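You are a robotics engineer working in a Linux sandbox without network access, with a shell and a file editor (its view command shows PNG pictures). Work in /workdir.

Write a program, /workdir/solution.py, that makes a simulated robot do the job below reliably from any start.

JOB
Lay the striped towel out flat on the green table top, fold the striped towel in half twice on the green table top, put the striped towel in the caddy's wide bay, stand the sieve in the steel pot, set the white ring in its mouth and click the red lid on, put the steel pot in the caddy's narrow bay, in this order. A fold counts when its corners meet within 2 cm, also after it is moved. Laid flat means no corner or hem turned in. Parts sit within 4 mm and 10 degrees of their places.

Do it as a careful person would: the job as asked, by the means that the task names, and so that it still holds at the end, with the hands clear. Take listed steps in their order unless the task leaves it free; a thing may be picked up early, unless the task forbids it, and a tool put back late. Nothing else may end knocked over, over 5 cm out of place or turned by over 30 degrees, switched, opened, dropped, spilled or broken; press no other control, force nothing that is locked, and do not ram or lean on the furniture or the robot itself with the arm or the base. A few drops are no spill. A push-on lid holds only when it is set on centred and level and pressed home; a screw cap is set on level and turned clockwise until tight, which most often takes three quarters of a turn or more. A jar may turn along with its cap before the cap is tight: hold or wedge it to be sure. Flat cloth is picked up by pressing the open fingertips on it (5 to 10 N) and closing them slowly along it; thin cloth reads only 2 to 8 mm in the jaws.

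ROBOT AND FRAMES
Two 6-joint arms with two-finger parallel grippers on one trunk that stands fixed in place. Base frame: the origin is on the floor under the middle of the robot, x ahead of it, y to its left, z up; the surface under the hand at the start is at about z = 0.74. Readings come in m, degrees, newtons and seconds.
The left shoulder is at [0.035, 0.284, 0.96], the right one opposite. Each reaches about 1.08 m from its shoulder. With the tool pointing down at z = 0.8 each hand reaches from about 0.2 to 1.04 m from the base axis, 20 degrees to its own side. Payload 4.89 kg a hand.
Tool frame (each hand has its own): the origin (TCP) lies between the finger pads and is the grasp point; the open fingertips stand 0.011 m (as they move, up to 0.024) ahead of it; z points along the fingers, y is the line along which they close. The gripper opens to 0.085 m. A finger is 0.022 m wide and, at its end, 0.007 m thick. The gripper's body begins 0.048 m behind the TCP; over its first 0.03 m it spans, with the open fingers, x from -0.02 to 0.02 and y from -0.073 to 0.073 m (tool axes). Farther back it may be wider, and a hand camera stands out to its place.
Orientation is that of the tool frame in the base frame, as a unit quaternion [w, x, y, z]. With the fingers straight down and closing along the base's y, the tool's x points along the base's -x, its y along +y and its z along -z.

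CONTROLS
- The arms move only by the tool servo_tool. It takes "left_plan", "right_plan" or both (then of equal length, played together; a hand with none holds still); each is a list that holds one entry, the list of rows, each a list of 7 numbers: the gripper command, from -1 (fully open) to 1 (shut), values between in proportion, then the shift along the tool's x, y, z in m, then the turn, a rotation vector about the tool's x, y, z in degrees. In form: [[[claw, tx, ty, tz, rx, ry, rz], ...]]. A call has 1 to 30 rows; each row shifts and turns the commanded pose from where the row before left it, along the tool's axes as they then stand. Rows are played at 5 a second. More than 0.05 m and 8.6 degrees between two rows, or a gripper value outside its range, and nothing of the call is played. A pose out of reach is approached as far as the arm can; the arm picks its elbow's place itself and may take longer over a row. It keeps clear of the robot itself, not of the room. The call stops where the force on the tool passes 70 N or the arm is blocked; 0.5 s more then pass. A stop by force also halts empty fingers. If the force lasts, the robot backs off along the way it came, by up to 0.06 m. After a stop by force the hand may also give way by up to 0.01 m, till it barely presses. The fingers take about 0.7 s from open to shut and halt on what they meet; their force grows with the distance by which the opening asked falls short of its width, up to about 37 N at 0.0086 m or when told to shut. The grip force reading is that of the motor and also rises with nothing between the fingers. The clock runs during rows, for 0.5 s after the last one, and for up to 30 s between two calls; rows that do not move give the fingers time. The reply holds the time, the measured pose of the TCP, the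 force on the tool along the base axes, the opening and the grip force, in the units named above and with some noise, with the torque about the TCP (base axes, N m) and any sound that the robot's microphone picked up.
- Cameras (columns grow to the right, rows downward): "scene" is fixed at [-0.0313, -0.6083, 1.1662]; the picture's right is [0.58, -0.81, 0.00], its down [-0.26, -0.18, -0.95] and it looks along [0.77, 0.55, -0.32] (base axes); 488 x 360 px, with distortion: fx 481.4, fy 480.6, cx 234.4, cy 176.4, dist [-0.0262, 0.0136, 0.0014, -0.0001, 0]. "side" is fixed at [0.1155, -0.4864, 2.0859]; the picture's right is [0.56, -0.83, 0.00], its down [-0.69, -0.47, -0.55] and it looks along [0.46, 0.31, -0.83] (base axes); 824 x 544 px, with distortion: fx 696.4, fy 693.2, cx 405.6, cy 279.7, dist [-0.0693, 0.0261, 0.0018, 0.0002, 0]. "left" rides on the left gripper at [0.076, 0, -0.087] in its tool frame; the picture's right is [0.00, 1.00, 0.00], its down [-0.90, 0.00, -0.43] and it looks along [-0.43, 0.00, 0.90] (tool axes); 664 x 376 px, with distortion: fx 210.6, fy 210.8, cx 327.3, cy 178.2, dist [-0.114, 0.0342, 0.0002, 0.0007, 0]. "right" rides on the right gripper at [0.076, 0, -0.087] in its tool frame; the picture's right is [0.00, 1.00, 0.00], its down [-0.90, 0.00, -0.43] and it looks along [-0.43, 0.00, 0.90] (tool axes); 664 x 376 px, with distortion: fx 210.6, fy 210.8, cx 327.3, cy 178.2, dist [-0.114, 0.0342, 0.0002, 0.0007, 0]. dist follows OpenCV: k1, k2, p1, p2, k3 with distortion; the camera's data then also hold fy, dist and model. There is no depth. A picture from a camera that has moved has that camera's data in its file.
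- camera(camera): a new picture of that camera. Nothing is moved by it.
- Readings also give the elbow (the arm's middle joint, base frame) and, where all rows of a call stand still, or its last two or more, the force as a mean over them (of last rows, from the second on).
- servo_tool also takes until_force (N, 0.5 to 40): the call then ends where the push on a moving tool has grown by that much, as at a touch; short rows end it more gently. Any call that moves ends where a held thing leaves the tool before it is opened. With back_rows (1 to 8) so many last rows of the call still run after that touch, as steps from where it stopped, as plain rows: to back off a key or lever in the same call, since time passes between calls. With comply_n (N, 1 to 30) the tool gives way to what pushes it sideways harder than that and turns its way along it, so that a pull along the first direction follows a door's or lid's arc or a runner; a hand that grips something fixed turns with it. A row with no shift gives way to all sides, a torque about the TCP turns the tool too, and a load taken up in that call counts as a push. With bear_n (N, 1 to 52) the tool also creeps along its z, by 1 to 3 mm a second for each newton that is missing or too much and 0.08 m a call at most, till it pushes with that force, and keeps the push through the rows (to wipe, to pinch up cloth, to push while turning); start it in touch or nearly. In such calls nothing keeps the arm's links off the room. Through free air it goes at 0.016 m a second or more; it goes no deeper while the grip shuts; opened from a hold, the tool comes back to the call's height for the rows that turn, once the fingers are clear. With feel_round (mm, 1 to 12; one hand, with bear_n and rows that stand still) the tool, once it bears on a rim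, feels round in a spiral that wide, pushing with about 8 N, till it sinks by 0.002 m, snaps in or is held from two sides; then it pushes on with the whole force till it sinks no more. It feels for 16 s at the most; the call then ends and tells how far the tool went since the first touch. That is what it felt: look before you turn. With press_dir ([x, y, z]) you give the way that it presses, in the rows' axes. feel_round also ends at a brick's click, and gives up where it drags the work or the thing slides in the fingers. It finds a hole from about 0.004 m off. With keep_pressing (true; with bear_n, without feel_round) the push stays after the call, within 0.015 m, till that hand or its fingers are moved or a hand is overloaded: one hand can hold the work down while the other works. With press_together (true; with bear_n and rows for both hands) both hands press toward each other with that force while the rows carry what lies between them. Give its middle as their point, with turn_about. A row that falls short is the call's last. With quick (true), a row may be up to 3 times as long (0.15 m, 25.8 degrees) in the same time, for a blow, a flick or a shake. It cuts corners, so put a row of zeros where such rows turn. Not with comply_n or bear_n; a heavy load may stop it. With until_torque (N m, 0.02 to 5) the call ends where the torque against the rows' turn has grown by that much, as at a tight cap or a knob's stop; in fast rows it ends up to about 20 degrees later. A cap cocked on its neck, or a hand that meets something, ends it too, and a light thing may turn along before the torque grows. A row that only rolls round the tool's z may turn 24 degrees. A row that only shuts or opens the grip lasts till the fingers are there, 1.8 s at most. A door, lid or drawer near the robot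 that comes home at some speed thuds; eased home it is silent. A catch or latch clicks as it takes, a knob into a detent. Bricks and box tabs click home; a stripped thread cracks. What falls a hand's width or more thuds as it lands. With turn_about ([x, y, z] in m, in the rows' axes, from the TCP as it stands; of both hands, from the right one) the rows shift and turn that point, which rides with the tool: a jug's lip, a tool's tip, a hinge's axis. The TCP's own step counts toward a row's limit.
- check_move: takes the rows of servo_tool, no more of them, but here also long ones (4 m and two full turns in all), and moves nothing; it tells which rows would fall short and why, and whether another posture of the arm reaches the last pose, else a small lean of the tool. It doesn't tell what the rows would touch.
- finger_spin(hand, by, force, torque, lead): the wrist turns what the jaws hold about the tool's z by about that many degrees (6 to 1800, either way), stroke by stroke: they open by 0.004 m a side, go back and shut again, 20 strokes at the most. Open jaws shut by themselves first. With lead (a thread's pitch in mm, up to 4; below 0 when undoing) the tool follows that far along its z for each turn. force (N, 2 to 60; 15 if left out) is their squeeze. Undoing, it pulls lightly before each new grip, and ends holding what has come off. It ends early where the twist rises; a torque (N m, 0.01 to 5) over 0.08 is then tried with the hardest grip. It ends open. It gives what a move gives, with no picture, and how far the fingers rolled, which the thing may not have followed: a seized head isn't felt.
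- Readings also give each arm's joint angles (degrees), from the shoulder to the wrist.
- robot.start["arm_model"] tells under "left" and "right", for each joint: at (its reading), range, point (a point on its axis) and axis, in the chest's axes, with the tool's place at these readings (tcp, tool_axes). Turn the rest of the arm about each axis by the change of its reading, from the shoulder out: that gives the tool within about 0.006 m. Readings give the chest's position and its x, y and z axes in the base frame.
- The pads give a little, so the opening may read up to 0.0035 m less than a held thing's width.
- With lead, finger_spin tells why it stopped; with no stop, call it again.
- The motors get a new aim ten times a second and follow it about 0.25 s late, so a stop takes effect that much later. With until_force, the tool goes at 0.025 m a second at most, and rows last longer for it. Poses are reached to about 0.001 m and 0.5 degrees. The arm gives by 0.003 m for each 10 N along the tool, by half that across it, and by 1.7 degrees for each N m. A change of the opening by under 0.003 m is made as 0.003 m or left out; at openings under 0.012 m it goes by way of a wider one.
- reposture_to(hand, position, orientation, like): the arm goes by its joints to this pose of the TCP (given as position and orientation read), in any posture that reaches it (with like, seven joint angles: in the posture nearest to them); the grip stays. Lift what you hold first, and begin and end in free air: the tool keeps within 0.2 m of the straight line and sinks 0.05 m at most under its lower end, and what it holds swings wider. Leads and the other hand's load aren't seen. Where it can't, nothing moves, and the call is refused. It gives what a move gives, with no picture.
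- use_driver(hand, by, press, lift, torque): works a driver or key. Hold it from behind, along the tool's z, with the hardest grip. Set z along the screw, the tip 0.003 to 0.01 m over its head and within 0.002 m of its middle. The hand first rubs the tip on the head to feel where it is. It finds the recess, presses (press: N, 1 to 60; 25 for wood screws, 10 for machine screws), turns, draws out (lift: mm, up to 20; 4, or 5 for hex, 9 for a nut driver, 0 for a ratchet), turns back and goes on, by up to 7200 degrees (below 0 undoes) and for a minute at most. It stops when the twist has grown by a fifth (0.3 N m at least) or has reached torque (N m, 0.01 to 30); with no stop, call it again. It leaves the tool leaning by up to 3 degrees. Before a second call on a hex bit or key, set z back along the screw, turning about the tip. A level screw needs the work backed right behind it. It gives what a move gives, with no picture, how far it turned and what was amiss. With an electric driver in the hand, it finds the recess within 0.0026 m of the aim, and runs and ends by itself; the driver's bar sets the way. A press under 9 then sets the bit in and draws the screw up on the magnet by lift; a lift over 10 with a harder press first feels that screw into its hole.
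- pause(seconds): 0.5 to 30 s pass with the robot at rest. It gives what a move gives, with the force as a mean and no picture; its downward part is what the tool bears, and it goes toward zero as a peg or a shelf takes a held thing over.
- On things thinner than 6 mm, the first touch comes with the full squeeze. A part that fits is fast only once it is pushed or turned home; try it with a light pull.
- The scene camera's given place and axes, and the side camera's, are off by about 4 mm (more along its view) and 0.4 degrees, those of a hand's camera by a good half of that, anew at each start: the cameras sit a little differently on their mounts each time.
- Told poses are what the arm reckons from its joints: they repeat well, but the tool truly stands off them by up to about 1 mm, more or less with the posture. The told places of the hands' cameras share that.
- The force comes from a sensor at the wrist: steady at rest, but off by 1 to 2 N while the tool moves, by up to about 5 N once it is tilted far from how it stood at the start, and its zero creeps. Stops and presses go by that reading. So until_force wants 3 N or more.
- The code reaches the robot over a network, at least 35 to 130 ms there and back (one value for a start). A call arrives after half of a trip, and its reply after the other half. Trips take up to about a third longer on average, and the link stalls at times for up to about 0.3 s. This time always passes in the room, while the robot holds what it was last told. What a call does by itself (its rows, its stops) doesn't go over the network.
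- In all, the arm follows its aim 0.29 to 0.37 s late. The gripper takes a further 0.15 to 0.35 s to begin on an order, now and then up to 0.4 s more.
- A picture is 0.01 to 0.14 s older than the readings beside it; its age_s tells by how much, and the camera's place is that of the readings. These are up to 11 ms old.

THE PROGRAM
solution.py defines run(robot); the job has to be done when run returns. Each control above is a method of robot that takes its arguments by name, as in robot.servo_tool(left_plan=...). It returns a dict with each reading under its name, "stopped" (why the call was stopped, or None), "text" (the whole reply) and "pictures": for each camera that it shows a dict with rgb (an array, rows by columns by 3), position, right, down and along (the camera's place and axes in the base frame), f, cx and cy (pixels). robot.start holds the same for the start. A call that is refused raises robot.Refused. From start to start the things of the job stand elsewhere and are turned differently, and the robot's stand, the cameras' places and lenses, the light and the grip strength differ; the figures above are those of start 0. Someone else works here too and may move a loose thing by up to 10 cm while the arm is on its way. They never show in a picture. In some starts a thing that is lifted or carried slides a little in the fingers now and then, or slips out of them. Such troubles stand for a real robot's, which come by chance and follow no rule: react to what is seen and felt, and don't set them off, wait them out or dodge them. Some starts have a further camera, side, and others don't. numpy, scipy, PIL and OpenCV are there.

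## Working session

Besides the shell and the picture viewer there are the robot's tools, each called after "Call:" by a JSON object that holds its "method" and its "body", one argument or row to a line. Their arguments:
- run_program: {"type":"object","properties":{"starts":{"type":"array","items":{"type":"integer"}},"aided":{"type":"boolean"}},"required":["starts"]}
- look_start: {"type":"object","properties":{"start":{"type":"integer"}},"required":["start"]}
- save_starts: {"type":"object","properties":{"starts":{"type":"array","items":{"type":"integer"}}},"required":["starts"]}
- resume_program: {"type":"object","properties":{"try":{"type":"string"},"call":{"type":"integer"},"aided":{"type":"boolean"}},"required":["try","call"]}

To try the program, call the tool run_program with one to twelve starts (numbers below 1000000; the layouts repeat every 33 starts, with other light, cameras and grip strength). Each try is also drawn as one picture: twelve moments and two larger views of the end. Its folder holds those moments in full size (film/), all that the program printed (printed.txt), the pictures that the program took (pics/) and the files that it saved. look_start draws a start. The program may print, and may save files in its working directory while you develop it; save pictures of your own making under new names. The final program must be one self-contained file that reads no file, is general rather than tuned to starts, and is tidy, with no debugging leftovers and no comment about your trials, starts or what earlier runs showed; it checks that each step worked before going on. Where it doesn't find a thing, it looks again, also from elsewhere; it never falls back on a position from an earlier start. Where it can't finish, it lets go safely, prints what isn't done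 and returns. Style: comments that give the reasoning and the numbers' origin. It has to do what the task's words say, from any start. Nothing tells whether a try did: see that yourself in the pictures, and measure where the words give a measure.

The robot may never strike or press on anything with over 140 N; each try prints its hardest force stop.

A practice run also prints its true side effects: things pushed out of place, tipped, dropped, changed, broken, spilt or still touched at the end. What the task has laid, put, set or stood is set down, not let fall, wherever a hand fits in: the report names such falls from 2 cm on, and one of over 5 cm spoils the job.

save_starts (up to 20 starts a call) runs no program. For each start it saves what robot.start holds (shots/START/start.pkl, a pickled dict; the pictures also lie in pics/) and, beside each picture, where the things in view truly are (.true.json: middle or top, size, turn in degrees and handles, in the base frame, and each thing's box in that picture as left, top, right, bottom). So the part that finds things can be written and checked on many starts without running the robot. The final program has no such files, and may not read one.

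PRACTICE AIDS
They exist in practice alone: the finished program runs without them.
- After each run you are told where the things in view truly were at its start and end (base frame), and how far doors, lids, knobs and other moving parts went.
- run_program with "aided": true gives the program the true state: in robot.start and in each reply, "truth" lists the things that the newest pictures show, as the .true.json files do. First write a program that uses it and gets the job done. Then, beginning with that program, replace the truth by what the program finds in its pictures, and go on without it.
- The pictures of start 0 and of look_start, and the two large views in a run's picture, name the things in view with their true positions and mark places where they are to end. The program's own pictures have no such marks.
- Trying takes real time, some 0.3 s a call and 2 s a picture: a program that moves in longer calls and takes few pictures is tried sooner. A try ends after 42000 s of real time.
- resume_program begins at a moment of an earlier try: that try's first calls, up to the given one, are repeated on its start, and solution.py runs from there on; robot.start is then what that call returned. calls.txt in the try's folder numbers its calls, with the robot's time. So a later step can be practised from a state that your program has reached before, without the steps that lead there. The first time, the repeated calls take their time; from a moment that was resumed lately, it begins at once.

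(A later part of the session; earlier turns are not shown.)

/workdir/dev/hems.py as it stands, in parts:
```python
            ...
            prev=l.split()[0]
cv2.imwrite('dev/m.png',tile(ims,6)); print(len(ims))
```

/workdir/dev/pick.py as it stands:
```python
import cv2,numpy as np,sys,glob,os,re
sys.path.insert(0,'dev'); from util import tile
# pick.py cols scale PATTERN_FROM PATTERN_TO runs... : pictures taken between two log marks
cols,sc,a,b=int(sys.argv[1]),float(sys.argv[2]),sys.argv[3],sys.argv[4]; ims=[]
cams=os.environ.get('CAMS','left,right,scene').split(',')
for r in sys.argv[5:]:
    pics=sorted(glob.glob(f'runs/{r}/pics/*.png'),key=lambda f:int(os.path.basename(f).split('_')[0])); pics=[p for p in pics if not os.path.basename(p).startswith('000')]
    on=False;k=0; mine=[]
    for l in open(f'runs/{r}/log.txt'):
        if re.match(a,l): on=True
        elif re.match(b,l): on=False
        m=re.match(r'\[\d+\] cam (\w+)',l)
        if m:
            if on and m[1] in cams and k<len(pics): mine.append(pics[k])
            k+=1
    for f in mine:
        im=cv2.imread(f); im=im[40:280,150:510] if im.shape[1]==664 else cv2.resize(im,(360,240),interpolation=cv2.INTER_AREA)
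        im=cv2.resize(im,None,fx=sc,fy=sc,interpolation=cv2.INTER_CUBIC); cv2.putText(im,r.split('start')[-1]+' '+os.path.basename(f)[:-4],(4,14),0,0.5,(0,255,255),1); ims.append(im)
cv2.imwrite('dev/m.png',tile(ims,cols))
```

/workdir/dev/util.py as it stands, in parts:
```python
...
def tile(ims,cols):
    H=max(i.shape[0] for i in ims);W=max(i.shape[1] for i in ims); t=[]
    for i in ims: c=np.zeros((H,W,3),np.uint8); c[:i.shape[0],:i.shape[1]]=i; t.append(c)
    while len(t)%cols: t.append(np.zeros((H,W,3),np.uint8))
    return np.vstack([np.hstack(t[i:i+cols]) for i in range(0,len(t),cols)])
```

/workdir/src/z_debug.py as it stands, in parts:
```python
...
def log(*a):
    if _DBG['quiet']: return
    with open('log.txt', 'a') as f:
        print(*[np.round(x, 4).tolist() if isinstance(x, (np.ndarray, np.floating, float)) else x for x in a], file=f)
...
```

```bash
cd /workdir; cat > dev/s.sh <<'E'
#!/bin/bash
# s.sh RUN : key lines of every start
for d in $(ls -d /workdir/runs/$1_start* | sort -V); do echo "== $(basename $d) $(grep -cE '^(hem|hang)' $d/log.txt) rounds"
awk '/TRUE/{t=$0} /^(\{|TROUBLE)/{print} /^(FLAT|FOLD|TURN|STOW)/{sub(/.*open/,"open",t); print substr($0,1,60), t} /!!|out of reach/{print substr($0,1,30) " ... " substr($0,length($0)-90)}' $d/log.txt | cut -c1-190; done
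E
bash dev/s.sh 023
```

```text
== 023_start1 3 rounds
{'rounds': 8, 'above': 0.018, 'rise': 0.8, 'inset2': 0.06, 'stow': 'C', 'comb': False, 'off': 0.0}
FLAT open 0.99 top 0.756 d01,23,03,12,02,13 [271, 271, 404, 412, 498, 481]
FOLD1 True [0.4161, 0.139, 0.4161, 0.1405] 0.008 open 0.5 top 0.755 d01,23,03,12,02,13 [13, 1, 403, 402, 403, 402]
TURNED [0.1414, 0.4209, 0.1396, 0.4099] 0.0084 open 0.51 top 0.755 d01,23,03,12,02,13 [13, 3, 400, 399, 400, 400]
FOLD2 True [0.1414, 0.2111, 0.14, 0.2079] 0.0046 open 0.26 top 0.764 d01,23,03,12,02,13 [15, 2, 16, 10, 14, 12]
STOWED True open 0.26 top 0.767 d01,23,03,12,02,13 [17, 7, 21, 16, 14, 21]
== 023_start3 12 rounds
{'rounds': 8, 'above': 0.018, 'rise': 0.8, 'inset2': 0.06, 'stow': 'K', 'comb': True, 'off': 0.0}
[16] t=34.0 +3.8 3 rows {'unti ... h as was asked; the commanded pose now lies on the row's line, as far along as the tool got
[25] t=55.9 +1.6 1 rows {'unti ... h as was asked; the commanded pose now lies on the row's line, as far along as the tool got
[34] t=78.2 +1.4 1 rows {'unti ... h as was asked; the commanded pose now lies on the row's line, as far along as the tool got
FLAT open 1.0 top 0.755 d01,23,03,12,02,13 [273, 273, 410, 414, 495, 494]
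FOLD1 False [0.4166, 0.2431, 0.4135, 0.2349] 0.0083 open 0.87 top 0.771 d01,23,03,12,02,13 [231, 237, 414, 410, 478, 470]
[178] t=304.4 +1.2 2 rows {'un ... h as was asked; the commanded pose now lies on the row's line, as far along as the tool got
[187] t=326.9 +2.0 2 rows {'un ... h as was asked; the commanded pose now lies on the row's line, as far along as the tool got
[196] t=351.1 +1.3 2 rows {'un ... h as was asked; the commanded pose now lies on the row's line, as far along as the tool got
TROUBLE the towel doesn't lie flat
== 023_start4 3 rounds
{'rounds': 8, 'above': 0.012, 'rise': 0.8, 'inset2': 0.06, 'stow': 'C', 'comb': False, 'off': 0.0}
[15] t=33.0 +3.3 3 rows {'unti ... h as was asked; the commanded pose now lies on the row's line, as far along as the tool got
[40] t=96.1 +2.2 2 rows {'unti ... h as was asked; the commanded pose now lies on the row's line, as far along as the tool got
FLAT open 0.99 top 0.751 d01,23,03,12,02,13 [278, 259, 416, 408, 494, 490]
FOLD1 True [0.4213, 0.1373, 0.4054, 0.1413] 0.0078 open 0.51 top 0.756 d01,23,03,12,02,13 [6, 5, 404, 401, 403, 402]
TURNED [0.1393, 0.4185, 0.1381, 0.4082] 0.0083 open 0.51 top 0.753 d01,23,03,12,02,13 [5, 5, 408, 405, 407, 405]
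FOLD2 True [0.1381, 0.2066, 0.1364, 0.2044] 0.0037 open 0.26 top 0.756 d01,23,03,12,02,13 [6, 9, 3, 12, 11, 8]
STOWED True open 0.26 top 0.777 d01,23,03,12,02,13 [32, 37, 22, 17, 19, 50]
== 023_start6 2 rounds
{'rounds': 8, 'above': 0.018, 'rise': 0.0, 'inset2': 0.06, 'stow': 'O', 'comb': False, 'off': 0.02}
[15] t=32.9 +2.3 2 rows {'unti ... h as was asked; the commanded pose now lies on the row's line, as far along as the tool got
FLAT open 1.0 top 0.757 d01,23,03,12,02,13 [264, 278, 411, 415, 492, 496]
FOLD1 False [0.4138, 0.2743, 0.4176, 0.2787] 0.0061 open 0.99 top 0.751 d01,23,03,12,02,13 [264, 273, 414, 407, 489, 492]
FLAT open 0.99 top 0.751 d01,23,03,12,02,13 [264, 273, 414, 407, 489, 492]
FOLD1 False [0.4131, 0.2641, 0.4187, 0.276] 0.0144 open 0.95 top 0.756 d01,23,03,12,02,13 [257, 264, 414, 406, 484, 488]
== 023_start8 7 rounds
{'rounds': 8, 'above': 0.012, 'rise': 0.8, 'inset2': 0.06, 'stow': 'O', 'comb': False, 'off': 0.02}
[16] t=35.4 +2.9 2 rows {'unti ... h as was asked; the commanded pose now lies on the row's line, as far along as the tool got
[42] t=99.8 +1.5 1 rows {'unti ... h as was asked; the commanded pose now lies on the row's line, as far along as the tool got
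[61] t=153.6 +2.6 2 rows {'unt ... h as was asked; the commanded pose now lies on the row's line, as far along as the tool got
[86] t=216.6 +1.4 1 rows {'unt ... h as was asked; the commanded pose now lies on the row's line, as far along as the tool got
FLAT open 0.98 top 0.752 d01,23,03,12,02,13 [264, 274, 406, 418, 497, 488]
FOLD1 True [0.4182, 0.1384, 0.4093, 0.1376] 0.0063 open 0.5 top 0.766 d01,23,03,12,02,13 [37, 19, 408, 400, 408, 401]
TURNED [0.1372, 0.4188, 0.1389, 0.4119] 0.0047 open 0.51 top 0.766 d01,23,03,12,02,13 [45, 18, 413, 396, 413, 397]
FOLD2 True [0.141, 0.2066, 0.136, 0.2066] 0.003 open 0.26 top 0.764 d01,23,03,12,02,13 [55, 10, 19, 61, 12, 60]
TURNED2 [0.1358, 0.1302, 0.1404, 0.1414] 0.0031 open 0.26 top 0.762 d01,23,03,12,02,13 [55, 10, 18, 61, 13, 60]
STOWED False open 0.26 top 0.762 d01,23,03,12,02,13 [55, 10, 18, 61, 13, 60]
== 023_start9 2 rounds
{'rounds': 8, 'above': 0.012, 'rise': 0.0, 'inset2': 0.06, 'stow': 'K', 'comb': True, 'off': 0.0}
[24] t=51.9 +1.3 1 rows {'unti ... h as was asked; the commanded pose now lies on the row's line, as far along as the tool got
FLAT open 0.98 top 0.76 d01,23,03,12,02,13 [266, 271, 413, 403, 497, 480]
FOLD1 True [0.4137, 0.138, 0.4049, 0.1375] 0.006 open 0.51 top 0.762 d01,23,03,12,02,13 [14, 5, 401, 404, 405, 400]
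TURNED [0.1379, 0.4176, 0.1375, 0.4064] 0.0066 open 0.51 top 0.761 d01,23,03,12,02,13 [13, 4, 405, 407, 409, 403]
FOLD2 True [0.1402, 0.2073, 0.1345, 0.1993] 0.005 open 0.26 top 0.764 d01,23,03,12,02,13 [24, 4, 26, 19, 27, 15]
STOWED False open 0.29 top 0.76 d01,23,03,12,02,13 [27, 5, 29, 52, 34, 47]
== 023_start11 2 rounds
{'rounds': 8, 'above': 0.012, 'rise': 0.0, 'inset2': 0.035, 'stow': 'C', 'comb': False, 'off': 0.0}
[25] t=56.2 +1.4 1 rows {'unti ... h as was asked; the commanded pose now lies on the row's line, as far along as the tool got
FLAT open 0.97 top 0.757 d01,23,03,12,02,13 [267, 272, 417, 409, 492, 494]
FOLD1 True [0.416, 0.1355, 0.4041, 0.1392] 0.006 open 0.52 top 0.753 d01,23,03,12,02,13 [5, 4, 406, 409, 405, 410]
TURNED [0.1384, 0.4139, 0.1388, 0.4077] 0.0064 open 0.51 top 0.749 d01,23,03,12,02,13 [2, 4, 407, 406, 405, 409]
FOLD2 True [0.1383, 0.2059, 0.135, 0.2092] 0.0066 open 0.26 top 0.762 d01,23,03,12,02,13 [9, 2, 13, 10, 14, 9]
STOWED True open 0.27 top 0.769 d01,23,03,12,02,13 [7, 21, 20, 33, 40, 13]
== 023_start12 3 rounds
{'rounds': 8, 'above': 0.018, 'rise': 0.0, 'inset2': 0.035, 'stow': 'K', 'comb': True, 'off': 0.0}
[25] t=53.4 +1.3 1 rows {'unti ... h as was asked; the commanded pose now lies on the row's line, as far along as the tool got
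FLAT open 0.98 top 0.752 d01,23,03,12,02,13 [273, 275, 398, 416, 493, 489]
FOLD1 True [0.4195, 0.1397, 0.4109, 0.1327] 0.0076 open 0.5 top 0.758 d01,23,03,12,02,13 [59, 53, 405, 407, 410, 410]
TURNED [0.135, 0.4205, 0.1393, 0.4129] 0.0082 open 0.51 top 0.758 d01,23,03,12,02,13 [61, 52, 411, 409, 415, 413]
FOLD2 True [0.1355, 0.2122, 0.1381, 0.2091] 0.0048 open 0.26 top 0.763 d01,23,03,12,02,13 [69, 60, 14, 12, 59, 70]
STOWED True open 0.27 top 0.76 d01,23,03,12,02,13 [66, 63, 15, 13, 77, 53]
== 023_start16 2 rounds
{'rounds': 8, 'above': 0.018, 'rise': 0.0, 'inset2': 0.035, 'stow': 'C', 'comb': False, 'off': 0.0}
[24] t=55.5 +1.2 1 rows {'unti ... h as was asked; the commanded pose now lies on the row's line, as far along as the tool got
FLAT open 0.97 top 0.753 d01,23,03,12,02,13 [263, 272, 403, 411, 497, 477]
FOLD1 True [0.4175, 0.1405, 0.413, 0.1397] 0.0083 open 0.51 top 0.758 d01,23,03,12,02,13 [19, 21, 401, 405, 410, 397]
TURNED [0.136, 0.4242, 0.1437, 0.4183] 0.0077 open 0.51 top 0.758 d01,23,03,12,02,13 [20, 20, 408, 414, 419, 403]
FOLD2 True [0.1405, 0.2101, 0.1368, 0.2128] 0.0086 open 0.26 top 0.783 d01,23,03,12,02,13 [15, 19, 13, 16, 9, 28]
STOWED True open 0.27 top 0.799 d01,23,03,12,02,13 [80, 101, 29, 138, 92, 104]
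== 023_start18 2 rounds
{'rounds': 8, 'above': 0.012, 'rise': 0.0, 'inset2': 0.035, 'stow': 'O', 'comb': False, 'off': 0.02}
[24] t=52.5 +1.3 1 rows {'unti ... h as was asked; the commanded pose now lies on the row's line, as far along as the tool got
FLAT open 0.99 top 0.76 d01,23,03,12,02,13 [268, 273, 406, 417, 490, 494]
FOLD1 True [0.421, 0.1351, 0.4001, 0.1396] 0.0073 open 0.51 top 0.755 d01,23,03,12,02,13 [6, 9, 408, 404, 403, 409]
TURNED [0.1396, 0.269, 0.1362, 0.2881] 0.003 open 0.51 top 0.752 d01,23,03,12,02,13 [7, 8, 413, 411, 409, 415]
FOLD2 False [0.1362, 0.4128, 0.1349, 0.4039] 0.0063 open 0.51 top 0.752 d01,23,03,12,02,13 [7, 8, 413, 411, 409, 415]
FOLD2 True [0.1817, 0.2857, 0.126, 0.2841] 0.072 open 0.35 top 0.773 d01,23,03,12,02,13 [221, 10, 290, 61, 281, 69]
TURNED2 [0.2499, 0.1266, 0.1718, 0.0827] 0.0656 open 0.33 top 0.777 d01,23,03,12,02,13 [211, 12, 285, 78, 279, 87]
STOWED False open 0.33 top 0.777 d01,23,03,12,02,13 [211, 12, 285, 78, 279, 87]
== 023_start22 3 rounds
{'rounds': 8, 'above': 0.012, 'rise': 0.8, 'inset2': 0.035, 'stow': 'K', 'comb': True, 'off': 0.0}
[16] t=36.4 +3.1 2 rows {'unti ... h as was asked; the commanded pose now lies on the row's line, as far along as the tool got
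[27] t=58.7 +1.2 2 rows {'unti ... h as was asked; the commanded pose now lies on the row's line, as far along as the tool got
FLAT open 1.0 top 0.746 d01,23,03,12,02,13 [276, 275, 410, 415, 497, 495]
FOLD1 True [0.4256, 0.1381, 0.4084, 0.1411] 0.0082 open 0.51 top 0.759 d01,23,03,12,02,13 [15, 17, 409, 407, 405, 412]
TURNED [0.1423, 0.2711, 0.1406, 0.2977] 0.0037 open 0.52 top 0.758 d01,23,03,12,02,13 [14, 13, 415, 413, 410, 418]
FOLD2 False [0.1347, 0.4131, 0.1393, 0.4098] 0.0071 open 0.52 top 0.758 d01,23,03,12,02,13 [14, 13, 415, 413, 410, 418]
FOLD2 True [0.141, 0.2118, 0.1386, 0.2094] 0.0066 open 0.27 top 0.769 d01,23,03,12,02,13 [14, 2, 6, 11, 7, 11]
STOWED True open 0.27 top 0.776 d01,23,03,12,02,13 [18, 3, 14, 7, 15, 7]
== 023_start26 2 rounds
{'rounds': 8, 'above': 0.018, 'rise': 0.8, 'inset2': 0.035, 'stow': 'O', 'comb': False, 'off': 0.02}
[24] t=51.5 +1.4 1 rows {'unti ... h as was asked; the commanded pose now lies on the row's line, as far along as the tool got
FLAT open 1.0 top 0.752 d01,23,03,12,02,13 [272, 274, 410, 417, 495, 496]
FOLD1 True [0.4166, 0.1346, 0.4082, 0.1393] 0.0079 open 0.51 top 0.756 d01,23,03,12,02,13 [4, 9, 405, 411, 411, 405]
TURNED [0.1408, 0.4165, 0.1367, 0.4072] 0.0071 open 0.51 top 0.753 d01,23,03,12,02,13 [5, 9, 404, 410, 411, 404]
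FOLD2 True [0.1402, 0.2039, 0.1332, 0.2074] 0.0068 open 0.26 top 0.782 d01,23,03,12,02,13 [35, 8, 30, 5, 32, 13]
TURNED2 [0.1368, 0.1162, 0.1376, 0.151] 0.0031 open 0.26 top 0.773 d01,23,03,12,02,13 [36, 8, 32, 5, 33, 13]
STOWED False open 0.26 top 0.773 d01,23,03,12,02,13 [36, 8, 32, 5, 33, 13]
```

```bash
cd /workdir && cat > dev/stage.py <<'E'
# stage.py RUN cols scale MARK[,MARK..] [starts] : the top view logged just before each mark, with true corners
import sys,glob,cv2,re,os,numpy as np
sys.path.insert(0,'dev'); from util import tile
run,cols,sc,marks=sys.argv[1],int(sys.argv[2]),float(sys.argv[3]),sys.argv[4].split(',')
box=[float(x) for x in os.environ.get('BOX','0.58,1.06,-0.1,0.46').split(',')]
ims=[]
for d in sorted(glob.glob(f'runs/{run}_start*'),key=lambda d:int(d.split('start')[-1])):
    s=d.split('start')[-1]
    if sys.argv[5:] and s not in sys.argv[5:]: continue
    n=None
    for l in open(d+'/log.txt'):
        m=re.match(r'\[(\d+)\] cam',l)
        if m: n=int(m[1])
        if l.split()[0] in marks and os.path.exists(f'{d}/v{n:03d}.png'):
            im=cv2.imread(f'{d}/v{n:03d}.png'); k=750
            im=im[int((box[0]-0.58)*k):int((box[1]-0.58)*k),int((box[2]+0.14)*k):int((box[3]+0.14)*k)]
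            im=cv2.resize(im,None,fx=sc,fy=sc,interpolation=cv2.INTER_CUBIC); cv2.putText(im,s+' '+l.split()[0],(3,im.shape[0]-5),0,0.5,(0,255,255),1); ims.append(im)
cv2.imwrite('dev/m.png',tile(ims,cols))
E
BOX=0.58,0.94,-0.1,0.46 python3 dev/stage.py 023 4 0.9 FLAT,FOLD1
```

```text
(no output)
```

View /workdir/dev/m.png

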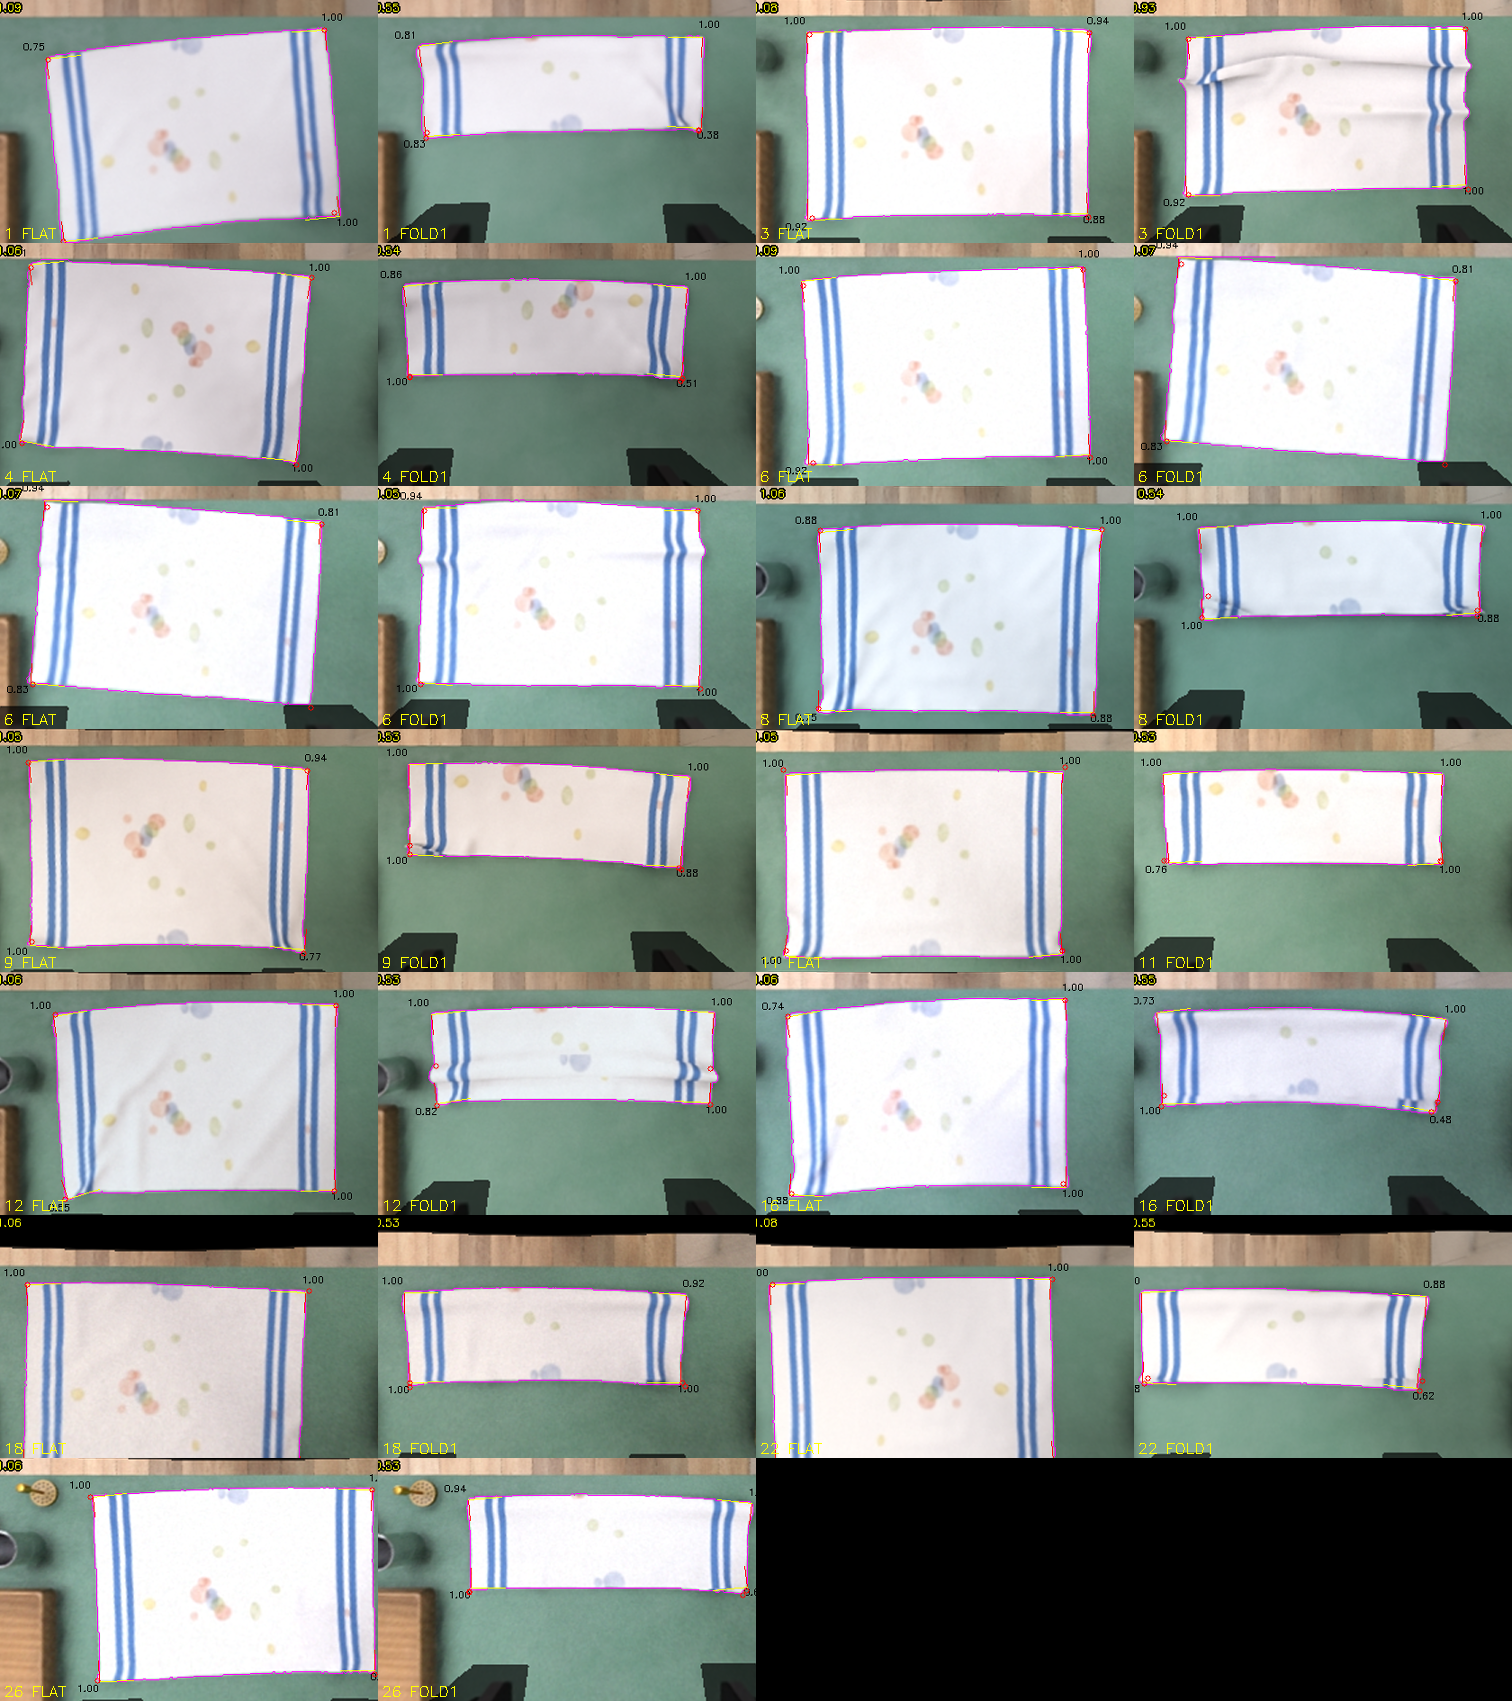

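```bash
cd /workdir && CAMS=left,right python3 dev/pick.py 8 0.55 '^edge' '^(FOLD1|TURNED)' 023_start6 2>&1; for s in 3 6; do grep -A13 "^edge" runs/023_start$s/log.txt | grep -vE "cam " | cut -c1-220 | awk '!(/TRUE/ && $0==p){print} {p=$0}' | head -40; done
```

```text
edge [np.float64(0.6055), np.float64(0.6105)] [[0.6015, 0.4122], [0.6065, 0.0398]] 0.0
[45] t=98.4 +1.9 5 rows {'quick': True} | l [0.5534, 0.4119, 0.7553] e=[-1.0, -0.3, -1.2] F=[-0.7, 2.1, 0.4] w=0.0524 | r [0.5586, 0.039, 0.7562] e=[-0.8, -0.8, -0.3] F=[1.4, -0.9, 0.9] w=0.0516
[46] t=100.0 +1.6 4 rows  | l [0.5805, 0.4123, 0.7516] e=[-0.5, 0.1, -1.2] F=[-1.0, 2.1, 0.0] w=0.0524 | r [0.585, 0.0397, 0.7522] e=[-1.0, -0.1, -0.6] F=[1.5, -0.5, 0.0] w=0.0516
   TRUE [[0.588, 0.018, 0.731], [0.757, 0.021, 0.741], [0.781, 0.426, 0.741], [0.582, 0.424, 0.739]] open 0.77 top 0.757 d01,23,03,12,02,13 [169, 199, 406, 406, 451, 439]
[49] t=102.2 +2.2 1 rows  | l [0.5806, 0.4121, 0.7518] e=[-0.4, -0.1, -1.0] F=[-1.2, 2.0, 0.4] w=0.0016 | r [0.585, 0.0397, 0.7529] e=[-1.0, -0.1, 0.1] F=[1.4, -0.7, 1.6] w=0.0128
   TRUE [[0.59, 0.02, 0.745], [0.756, 0.021, 0.741], [0.781, 0.426, 0.741], [0.586, 0.426, 0.748]] open 0.77 top 0.757 d01,23,03,12,02,13 [166, 195, 406, 406, 449, 439]
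[52] t=105.8 +3.6 9 rows  | l [0.5953, 0.4117, 0.9614] e=[-1.3, -0.5, -1.7] F=[-0.7, 0.1, 0.2] w=0.0016 | r [0.6007, 0.0396, 0.9625] e=[-0.9, -0.2, -0.6] F=[0.7, 0.1, -0.6] w=0.0128
[53] t=107.8 +2.0 6 rows  | l [0.707, 0.3744, 1.0624] e=[-1.0, -0.8, -1.3] F=[-0.6, -0.5, -0.1] w=0.0016 | r [0.7064, 0.0032, 1.063] e=[-1.6, 0.4, -0.7] F=[0.0, 0.3, -0.7] w=0.0128
--
edge [np.float64(0.6055), np.float64(0.6095)] [[0.6015, 0.3752], [0.6055, -0.0004]] 0.0
[64] t=128.3 +2.8 5 rows {'quick': True} | l [0.5535, 0.3747, 0.7568] e=[-0.9, -0.5, 0.3] F=[-0.6, 1.4, 0.1] w=0.052 | r [0.5574, -0.0003, 0.7556] e=[-1.0, 0.1, -0.9] F=[1.9, -0.5, 0.4] w=0.052
[65] t=129.9 +1.6 4 rows  | l [0.5801, 0.374, 0.7529] e=[-0.9, -1.2, 0.1] F=[-1.1, 1.2, 0.5] w=0.052 | r [0.5839, -0.0001, 0.7519] e=[-1.1, 0.3, -0.9] F=[1.1, -0.8, -0.3] w=0.052
   TRUE [[0.859, -0.021, 0.752], [0.585, -0.02, 0.734], [0.597, 0.392, 0.723], [0.858, 0.393, 0.741]] open 0.99 top 0.754 d01,23,03,12,02,13 [275, 262, 414, 412, 490, 495]
[68] t=132.2 +2.3 1 rows  | l [0.5801, 0.374, 0.753] e=[-0.9, -1.2, 0.2] F=[-1.1, 1.4, 0.4] w=0.0 | r [0.5839, -0.0002, 0.7521] e=[-1.1, 0.2, -0.7] F=[1.2, -0.9, -0.2] w=0.002
   TRUE [[0.858, -0.021, 0.752], [0.587, -0.02, 0.75], [0.602, 0.392, 0.724], [0.858, 0.393, 0.741]] open 0.98 top 0.754 d01,23,03,12,02,13 [271, 257, 414, 413, 487, 494]
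[71] t=135.8 +3.6 7 rows  | l [0.5567, 0.3744, 0.8606] e=[-1.2, -0.8, 0.2] F=[-1.0, 0.6, 0.6] w=0.0516 | r [0.5605, 0.0003, 0.8599] e=[-1.4, 0.7, -0.5] F=[1.9, -1.1, -0.2] w=0.052
[72] t=137.9 +2.1 3 rows {'quick': True} | l [0.6267, 0.367, 0.816] e=[-0.8, -1.2, 0.3] F=[-0.5, -0.5, 0.1] w=0.0 | r [0.6304, 0.007, 0.8154] e=[-1.1, 0.4, -0.3] F=[0.1, 0.4, -0.2] w=0.0
--
edge [np.float64(0.6055), np.float64(0.6095)] [[0.6015, 0.3721], [0.6055, 0.001]] -0.0
[84] t=154.5 +2.1 5 rows {'quick': True} | l [0.5537, 0.3718, 0.7559] e=[-0.7, -0.3, -0.6] F=[-1.3, 2.0, 0.4] w=0.0524 | r [0.558, 0.0006, 0.7556] e=[-0.4, -0.4, -0.9] F=[1.6, -1.2, 0.3] w=0.0516
[85] t=156.1 +1.6 4 rows  | l [0.5801, 0.3725, 0.7524] e=[-0.9, 0.4, -0.4] F=[-1.2, 1.6, 0.2] w=0.0524 | r [0.5843, 0.0009, 0.7515] e=[-0.7, -0.1, -1.3] F=[1.4, -0.8, 0.1] w=0.0516
   TRUE [[0.858, -0.022, 0.752], [0.583, -0.016, 0.734], [0.598, 0.39, 0.725], [0.86, 0.392, 0.741]] open 0.98 top 0.753 d01,23,03,12,02,13 [276, 262, 414, 406, 488, 493]
[88] t=158.0 +1.9 1 rows  | l [0.58, 0.3726, 0.7526] e=[-1.0, 0.5, -0.2] F=[-1.2, 1.8, 0.3] w=0.0 | r [0.5844, 0.0008, 0.7533] e=[-0.6, -0.2, 0.5] F=[1.6, -0.8, 1.8] w=0.0024
   TRUE [[0.857, -0.023, 0.751], [0.586, -0.016, 0.752], [0.601, 0.39, 0.724], [0.86, 0.392, 0.741]] open 0.98 top 0.753 d01,23,03,12,02,13 [271, 260, 415, 407, 487, 492]
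[91] t=161.8 +3.8 7 rows  | l [0.5571, 0.3714, 0.8598] e=[-0.8, -0.7, -0.6] F=[-1.3, 1.5, 0.2] w=0.0524 | r [0.5606, 0.0004, 0.8598] e=[-1.3, -0.6, -0.6] F=[1.4, -0.8, -0.4] w=0.0524
[92] t=163.8 +2.0 3 rows {'quick': True} | l [0.6271, 0.3649, 0.8153] e=[-0.4, -0.2, -0.4] F=[-0.4, -0.2, -0.1] w=0.0 | r [0.6305, 0.0081, 0.8147] e=[-1.0, 0.1, -1.0] F=[0.3, 0.0, -0.3] w=0.0
--
edge [np.float64(0.6055), np.float64(0.6095)] [[0.6015, 0.3742], [0.6055, 0.0021]] 0.0
[104] t=181.2 +1.9 5 rows {'quick': True} | l [0.5542, 0.3744, 0.7563] e=[-0.2, 0.2, -0.2] F=[-1.1, 1.3, 0.4] w=0.0524 | r [0.5578, 0.0013, 0.7557] e=[-0.6, -0.8, -0.8] F=[1.4, -1.0, 0.6] w=0.052
[105] t=182.7 +1.5 4 rows  | l [0.5805, 0.3743, 0.7525] e=[-0.5, 0.1, -0.3] F=[-0.9, 1.2, 0.2] w=0.0524 | r [0.584, 0.0014, 0.752] e=[-1.0, -0.7, -0.8] F=[0.8, -0.8, -0.3] w=0.052
   TRUE [[0.858, -0.021, 0.751], [0.583, -0.015, 0.734], [0.598, 0.391, 0.724], [0.86, 0.393, 0.741]] open 0.98 top 0.753 d01,23,03,12,02,13 [276, 263, 414, 406, 488, 493]
[108] t=184.7 +2.0 1 rows  | l [0.5808, 0.3746, 0.7526] e=[-0.2, 0.4, -0.2] F=[-1.0, 1.8, 0.1] w=0.0 | r [0.5844, 0.0012, 0.7534] e=[-0.6, -0.9, 0.6] F=[1.4, -0.7, 1.5] w=0.0024
   TRUE [[0.857, -0.022, 0.75], [0.586, -0.015, 0.752], [0.601, 0.391, 0.724], [0.86, 0.393, 0.741]] open 0.98 top 0.752 d01,23,03,12,02,13 [271, 260, 415, 407, 487, 492]
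[111] t=187.8 +3.1 7 rows  | l [0.5573, 0.3734, 0.8611] e=[-0.6, -0.8, 0.7] F=[-1.5, 1.5, 0.3] w=0.0524 | r [0.5612, 0.0017, 0.8597] e=[-0.7, -0.4, -0.7] F=[1.3, -0.7, -0.7] w=0.052
[112] t=190.1 +2.3 3 rows {'quick': True} | l [0.6271, 0.3668, 0.8164] e=[-0.4, -0.4, 0.7] F=[-0.5, 0.1, -0.1] w=0.0 | r [0.6306, 0.0087, 0.8147] e=[-0.9, -0.4, -1.0] F=[0.2, 0.1, -0.6] w=0.0
--
edge [np.float64(0.6055), np.float64(0.6095)] [[0.6015, 0.3755], [0.6055, 0.0037]] 0.0
[124] t=206.5 +1.9 5 rows {'quick': True} | l [0.5539, 0.3752, 0.756] e=[-0.5, -0.3, -0.5] F=[-1.1, 1.4, 0.7] w=0.052 | r [0.5575, 0.0035, 0.7555] e=[-0.9, -0.2, -1.0] F=[1.6, -0.8, 0.3] w=0.0524
[125] t=208.1 +1.6 4 rows  | l [0.5804, 0.3753, 0.7521] e=[-0.6, -0.2, -0.7] F=[-0.7, 2.3, 0.3] w=0.052 | r [0.5839, 0.0036, 0.7519] e=[-1.1, -0.1, -0.9] F=[1.5, -0.7, -0.3] w=0.0524
   TRUE [[0.859, -0.021, 0.75], [0.583, -0.015, 0.735], [0.598, 0.392, 0.724], [0.86, 0.394, 0.741]] open 0.98 top 0.752 d01,23,03,12,02,13 [276, 263, 415, 407, 489, 494]
edge [np.float64(0.6035), np.float64(0.6085)] [[0.5995, 0.3696], [0.6045, -0.0121]] -0.0
[26] t=52.5 +1.8 5 rows {'quick': True} | l [0.5527, 0.3691, 0.7567] e=[0.3, -0.5, 0.2] F=[0.7, -1.0, 1.2] w=0.0524 | r [0.5571, -0.0127, 0.7565] e=[-0.3, -0.6, -0.0] F=[-0.1, 0.7, 1.8] w=0.052
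[27] t=54.0 +1.5 4 rows  | l [0.5793, 0.3693, 0.7529] e=[0.3, -0.3, 0.1] F=[0.4, -0.4, 0.5] w=0.0524 | r [0.5841, -0.0123, 0.7522] e=[0.1, -0.2, -0.6] F=[0.0, 0.7, 2.3] w=0.052
   TRUE [[0.589, -0.029, 0.728], [0.858, -0.024, 0.746], [0.855, 0.385, 0.749], [0.584, 0.38, 0.734]] open 0.98 top 0.752 d01,23,03,12,02,13 [270, 271, 409, 409, 493, 488]
[30] t=56.3 +2.3 1 rows  | l [0.5792, 0.3693, 0.753] e=[0.2, -0.3, 0.2] F=[0.4, -0.4, 0.5] w=0.0016 | r [0.5842, -0.0121, 0.7532] e=[0.2, -0.0, 0.4] F=[0.0, 0.7, 3.6] w=0.0092
   TRUE [[0.597, -0.027, 0.74], [0.848, -0.029, 0.746], [0.856, 0.383, 0.749], [0.587, 0.38, 0.748]] open 0.95 top 0.752 d01,23,03,12,02,13 [251, 269, 407, 412, 485, 485]
[33] t=59.8 +3.5 9 rows  | l [0.5956, 0.3685, 0.9619] e=[1.0, -1.1, -1.2] F=[0.0, -0.6, 0.1] w=0.0016 | r [0.5984, -0.0121, 0.9629] e=[-1.2, -0.0, -0.2] F=[0.2, -0.6, -0.1] w=0.0088
[34] t=61.7 +1.9 6 rows  | l [0.7068, 0.3785, 1.0623] e=[0.8, -1.4, -1.4] F=[-0.1, -0.1, -0.1] w=0.0016 | r [0.7043, -0.0011, 1.0641] e=[-1.7, 0.8, 0.4] F=[-0.1, -1.5, 0.3] w=0.0088
--
edge [np.float64(0.6040000000000001), np.float64(0.6090000000000001)] [[0.6, 0.3671], [0.605, -0.0145]] -0.0
[45] t=81.6 +1.8 5 rows {'quick': True} | l [0.5515, 0.3662, 0.7558] e=[-1.4, -0.9, -0.7] F=[0.6, -0.8, 0.9] w=0.052 | r [0.5574, -0.0141, 0.7563] e=[-0.5, 0.4, -0.2] F=[0.3, 0.4, 1.7] w=0.0527
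[46] t=83.1 +1.5 4 rows  | l [0.5777, 0.3661, 0.7525] e=[-1.8, -1.0, -0.3] F=[0.5, -0.4, 0.7] w=0.052 | r [0.5842, -0.0146, 0.7521] e=[-0.3, -0.1, -0.7] F=[-0.3, 1.0, 1.9] w=0.0527
   TRUE [[0.854, -0.031, 0.754], [0.586, -0.029, 0.731], [0.588, 0.383, 0.728], [0.861, 0.383, 0.742]] open 0.97 top 0.754 d01,23,03,12,02,13 [269, 273, 414, 412, 493, 495]
[49] t=85.0 +1.9 1 rows  | l [0.5776, 0.3661, 0.7526] e=[-1.9, -1.0, -0.2] F=[0.6, -0.4, 0.7] w=0.0 | r [0.584, -0.0145, 0.7524] e=[-0.5, -0.0, -0.4] F=[0.2, 1.2, 2.2] w=0.0016
   TRUE [[0.835, -0.047, 0.75], [0.58, -0.006, 0.755], [0.592, 0.374, 0.726], [0.861, 0.366, 0.742]] open 0.95 top 0.755 d01,23,03,12,02,13 [258, 270, 414, 381, 487, 466]
[52] t=88.0 +3.0 7 rows  | l [0.5553, 0.3661, 0.8604] e=[-1.1, -1.0, 0.0] F=[1.2, -0.6, -0.1] w=0.0527 | r [0.5599, -0.0143, 0.8598] e=[-1.5, 0.2, -0.6] F=[0.5, 0.2, 1.9] w=0.052
[53] t=89.3 +1.3 3 rows {'quick': True} | l [0.6248, 0.3594, 0.8152] e=[-1.2, -0.7, -0.5] F=[-0.2, -0.2, 0.5] w=0.0 | r [0.6299, -0.0071, 0.8151] e=[-1.1, 0.4, -0.6] F=[0.4, -1.2, 0.5] w=0.0
--
edge [np.float64(0.604), np.float64(0.608)] [[0.6, 0.3603], [0.604, -0.0145]] -0.0
[71] t=110.8 +1.8 5 rows {'quick': True} | l [0.5526, 0.36, 0.757] e=[-0.3, -0.3, 0.5] F=[0.7, -0.6, 1.2] w=0.0524 | r [0.5573, -0.0146, 0.7569] e=[0.4, -0.1, 0.4] F=[-0.6, 1.4, 2.4] w=0.0524
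[72] t=112.3 +1.5 4 rows  | l [0.5784, 0.3601, 0.7533] e=[-1.1, -0.2, 0.5] F=[0.8, -0.3, 0.7] w=0.0524 | r [0.584, -0.015, 0.7528] e=[0.5, -0.5, -0.0] F=[-0.1, 0.9, 2.0] w=0.0524
   TRUE [[0.855, -0.037, 0.749], [0.583, -0.03, 0.733], [0.588, 0.374, 0.728], [0.861, 0.379, 0.742]] open 0.97 top 0.75 d01,23,03,12,02,13 [273, 273, 416, 404, 491, 495]
[75] t=114.1 +1.8 1 rows  | l [0.5783, 0.3602, 0.7534] e=[-1.2, -0.1, 0.6] F=[0.6, -0.5, 0.8] w=0.0 | r [0.5844, -0.0146, 0.755] e=[0.9, -0.1, 2.2] F=[0.8, 0.8, 3.9] w=0.002
   TRUE [[0.855, -0.037, 0.749], [0.586, -0.031, 0.754], [0.601, 0.376, 0.739], [0.861, 0.378, 0.742]] open 0.97 top 0.76 d01,23,03,12,02,13 [269, 260, 415, 408, 485, 493]
[78] t=118.2 +4.1 7 rows  | l [0.5558, 0.3601, 0.8613] e=[-0.6, -0.2, 0.9] F=[0.3, -0.5, 0.3] w=0.0524 | r [0.56, -0.0151, 0.8605] e=[-0.4, -0.6, 0.1] F=[0.6, 0.6, 1.4] w=0.0524
[79] t=119.5 +1.3 3 rows {'quick': True} | l [0.6251, 0.3531, 0.816] e=[-0.9, -0.2, 0.3] F=[-1.0, 0.0, 0.5] w=0.0 | r [0.6295, -0.0072, 0.816] e=[-0.5, 0.3, 0.3] F=[0.1, -0.8, 0.8] w=0.0
```

View /workdir/dev/m.png

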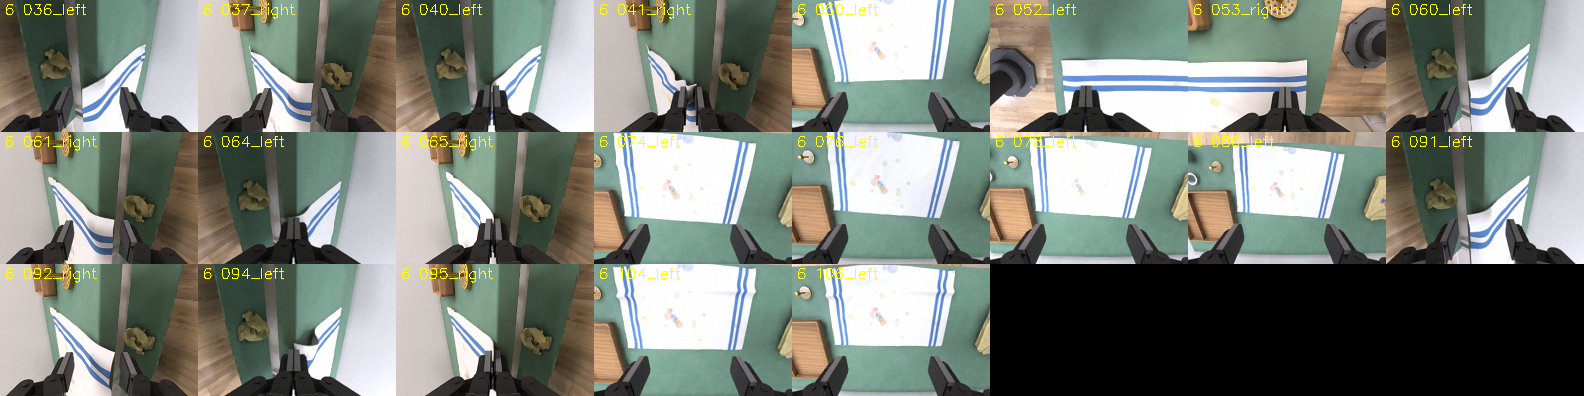

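```bash
cd /workdir && python3 - <<'E'
import json
for t in json.load(open('shots/0/pics/000_scene.true.json')) if isinstance(json.load(open('shots/0/pics/000_scene.true.json')),list) else json.load(open('shots/0/pics/000_scene.true.json'))['things']:
    if 'table' in t['name']: print(t)
E
cat > dev/grabs.py <<'E'
import sys,glob,re,numpy as np
for d in sorted(glob.glob(f'runs/{sys.argv[1]}_start*'),key=lambda d:int(d.split('start')[-1])):
    L=open(d+'/log.txt').read().split('\n')
    for i,l in enumerate(L):
        if not l.startswith('edge'): continue
        fr=[float(x) for x in re.findall(r'float64\(([\d.]+)\)',l)]; e=0.605 if fr[0]<0.63 else 0.655
        T=[];w=None
        for m in L[i+1:i+16]:
            if 'TRUE' in m: T.append((w,np.array(eval(m[m.index('[['):m.index(']]')+2]))))
            elif m.startswith('[') and 'cam' not in m:
                ww=re.findall(r'w=([\d.]+)',m)
                if w is not None and T and T[-1][0] is not None: break
                if max(map(float,ww))<0.03: w=ww
        a=[t for w_,t in T if w_ is None][-1]; b=[t for w_,t in T if w_][0]; w=[w_ for w_,t in T if w_][0]
        idx=[j for j in np.argsort(-a[:,1]) if a[j,0]<e+0.02]
        f=lambda c:[(int(round((c[j,0]-e)*1000)),int(round((c[j,2]-0.741)*1000))) for j in idx]
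        print(d.split('start')[-1],np.round((np.array(fr)-e)*1000,1),f(a),'->',f(b),w)
E
python3 dev/grabs.py 023
```

```text
{'name': 'green table top', 'top': [0.875, 0.15, 0.74], 'size': [1.12, 0.52], 'yaw': -90.0}
1 [2.  0.5] [(-18, -11), (-18, -13)] -> [(-13, 5), (-16, 6)] ['0.0027', '0.0016']
1 [0.3] [(-15, 5), (-10, -9)] -> [(-14, 14), (-17, -3)] ['0.0032']
1 [1.8] [] -> [] ['0.0048']
3 [0.5 5.5] [(-23, -2), (-17, -10)] -> [(-19, 7), (-15, 4)] ['0.0016', '0.0128']
3 [0.5 4.5] [(-8, -18), (-20, -7)] -> [(-3, -17), (-18, 9)] ['0.0', '0.002']
3 [0.5 4.5] [(-7, -16), (-22, -7)] -> [(-4, -17), (-19, 11)] ['0.0', '0.0024']
3 [0.5 4.5] [(-7, -17), (-22, -7)] -> [(-4, -17), (-19, 11)] ['0.0', '0.0024']
3 [0.5 4.5] [(-7, -17), (-22, -6)] -> [(-4, -18), (-19, 11)] ['0.0', '0.0024']
3 [0.5 4.5] [(-7, -17), (-23, -7)] -> [(-6, -17), (-19, 12)] ['0.0', '0.0024']
4 [1.5 3.5] [(-21, -4), (-19, -6)] -> [(-19, 9), (-19, 13)] ['0.002', '0.002']
4 [2.] [(-11, -5), (-12, 0)] -> [(-11, -1), (-12, 2)] ['0.0092']
4 [6.] [] -> [] ['0.0112']
6 [-1.5  3.5] [(-21, -7), (-16, -13)] -> [(-18, 7), (-8, -1)] ['0.0016', '0.0092']
6 [-1.  4.] [(-17, -13), (-19, -10)] -> [(-13, -15), (-25, 14)] ['0.0', '0.0016']
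6 [-1.  3.] [(-17, -13), (-22, -8)] -> [(-4, -2), (-19, 13)] ['0.0', '0.002']
8 [4.  3.5] [(-20, -7), (-18, -12)] -> [(-16, 11), (-9, 6)] ['0.002', '0.002']
8 [3.3 3.8] [(-16, -13), (-2, -20)] -> [(0, 1), (-1, -8)] ['0.0024', '0.0029']
8 [-2.5] [(1, 25), (-10, 3)] -> [(2, 26), (-12, 3)] ['0.0024']
9 [4. 4.] [(-21, -6), (-12, -16)] -> [(-17, 11), (0, 1)] ['0.0024', '0.0024']
9 [0.] [(-13, 19), (-10, 14)] -> [(-14, 18), (-10, 14)] ['0.0109']
9 [5.] [] -> [] ['0.0']
11 [3.5 1.5] [(-20, -7), (-19, -11)] -> [(-19, 12), (-20, 13)] ['0.0021', '0.0021']
11 [4.] [(-11, -6), (-11, -9)] -> [(-17, 18), (-19, 15)] ['0.0033']
11 [2.] [] -> [] ['0.0036']
12 [1.5 1. ] [(-24, -7), (-20, -9)] -> [(-19, 8), (-20, 10)] ['0.0016', '0.0026']
12 [1.3 1.3] [(-11, -18), (-11, -18)] -> [(0, -8), (-2, -14)] ['0.0029', '0.0026']
12 [1.8] [(-25, 4), (-12, -10)] -> [(-24, 13), (-19, 2)] ['0.0064']
12 [1.2] [] -> [] ['0.0061']
16 [0.5 1.5] [(-20, -9), (-20, -8)] -> [(-12, 7), (-17, 7)] ['0.002', '0.0016']
16 [2.5] [(-13, 7), (-11, -8)] -> [(-13, 9), (-15, 9)] ['0.0027']
16 [2.5] [] -> [] ['0.0105']
18 [2. 4.] [(-18, -9), (-21, -9)] -> [(-17, 7), (-15, 8)] ['0.0017', '0.0021']
18 [4.] [(-16, -5), (-11, -8)] -> [(-18, 2), (-13, -2)] ['0.0101']
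22 [0.  1.5] [(-22, -5), (-18, -12)] -> [(-19, 7), (-13, 1)] ['0.0018', '0.0109']
22 [-1.2  1.8] [(-19, -10), (-13, -15)] -> [(-12, 5), (0, -8)] ['0.0021', '0.0032']
22 [5.8] [(-8, 12), (-12, -3)] -> [(-4, 20), (-14, 13)] ['0.0028']
22 [1.8] [] -> [] ['0.0046']
26 [2.5 4. ] [(-19, -11), (-20, -9)] -> [(-17, 9), (-17, 11)] ['0.0016', '0.0019']
26 [1.3] [(-16, 1), (-11, -10)] -> [(-14, 24), (-2, -10)] ['0.0096']
```

```bash
cd /workdir && cat > dev/pick2.py <<'E'
import cv2,numpy as np,sys,glob,os,re
sys.path.insert(0,'dev'); from util import tile
# pick2.py RUN cols scale MARK occurrence offsets(comma; pictures counted from the mark, negative = before) [starts]
run,cols,sc,mark,occ,offs=sys.argv[1],int(sys.argv[2]),float(sys.argv[3]),sys.argv[4],int(sys.argv[5]),[int(x) for x in sys.argv[6].split(',')]
crop=[int(x) for x in os.environ.get('CROP','110,270,230,430').split(',')]
ims=[]
for d in sorted(glob.glob(f'runs/{run}_start*'),key=lambda d:int(d.split('start')[-1])):
    s=d.split('start')[-1]
    if sys.argv[7:] and s not in sys.argv[7:]: continue
    pics=sorted(glob.glob(f'{d}/pics/*.png'),key=lambda f:int(os.path.basename(f).split('_')[0])); pics=[p for p in pics if not os.path.basename(p).startswith('000')]
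    k=0; hits=[]
    for l in open(f'{d}/log.txt'):
        if re.match(mark,l): hits.append(k)
        if re.match(r'\[\d+\] cam (\w+)',l): k+=1
    if not -len(hits)<=occ<len(hits): continue
    for o in offs:
        if hits[occ]+o>=len(pics): continue
        f=pics[hits[occ]+o]; im=cv2.imread(f)
        im=im[crop[0]:crop[1],crop[2]:crop[3]] if im.shape[1]==664 else cv2.resize(im,(crop[3]-crop[2],crop[1]-crop[0]),interpolation=cv2.INTER_AREA)
        im=cv2.resize(im,None,fx=sc,fy=sc,interpolation=cv2.INTER_CUBIC); cv2.putText(im,s+' '+os.path.basename(f)[:-4],(4,14),0,0.45,(0,255,255),1); ims.append(im)
cv2.imwrite('dev/m.png',tile(ims,cols))
E
python3 dev/pick2.py 023 6 1.3 'release right' 0 -2,-1,0,1,2,3 4 11 26 16 8 9 12 22
```

```text
(no output)
```

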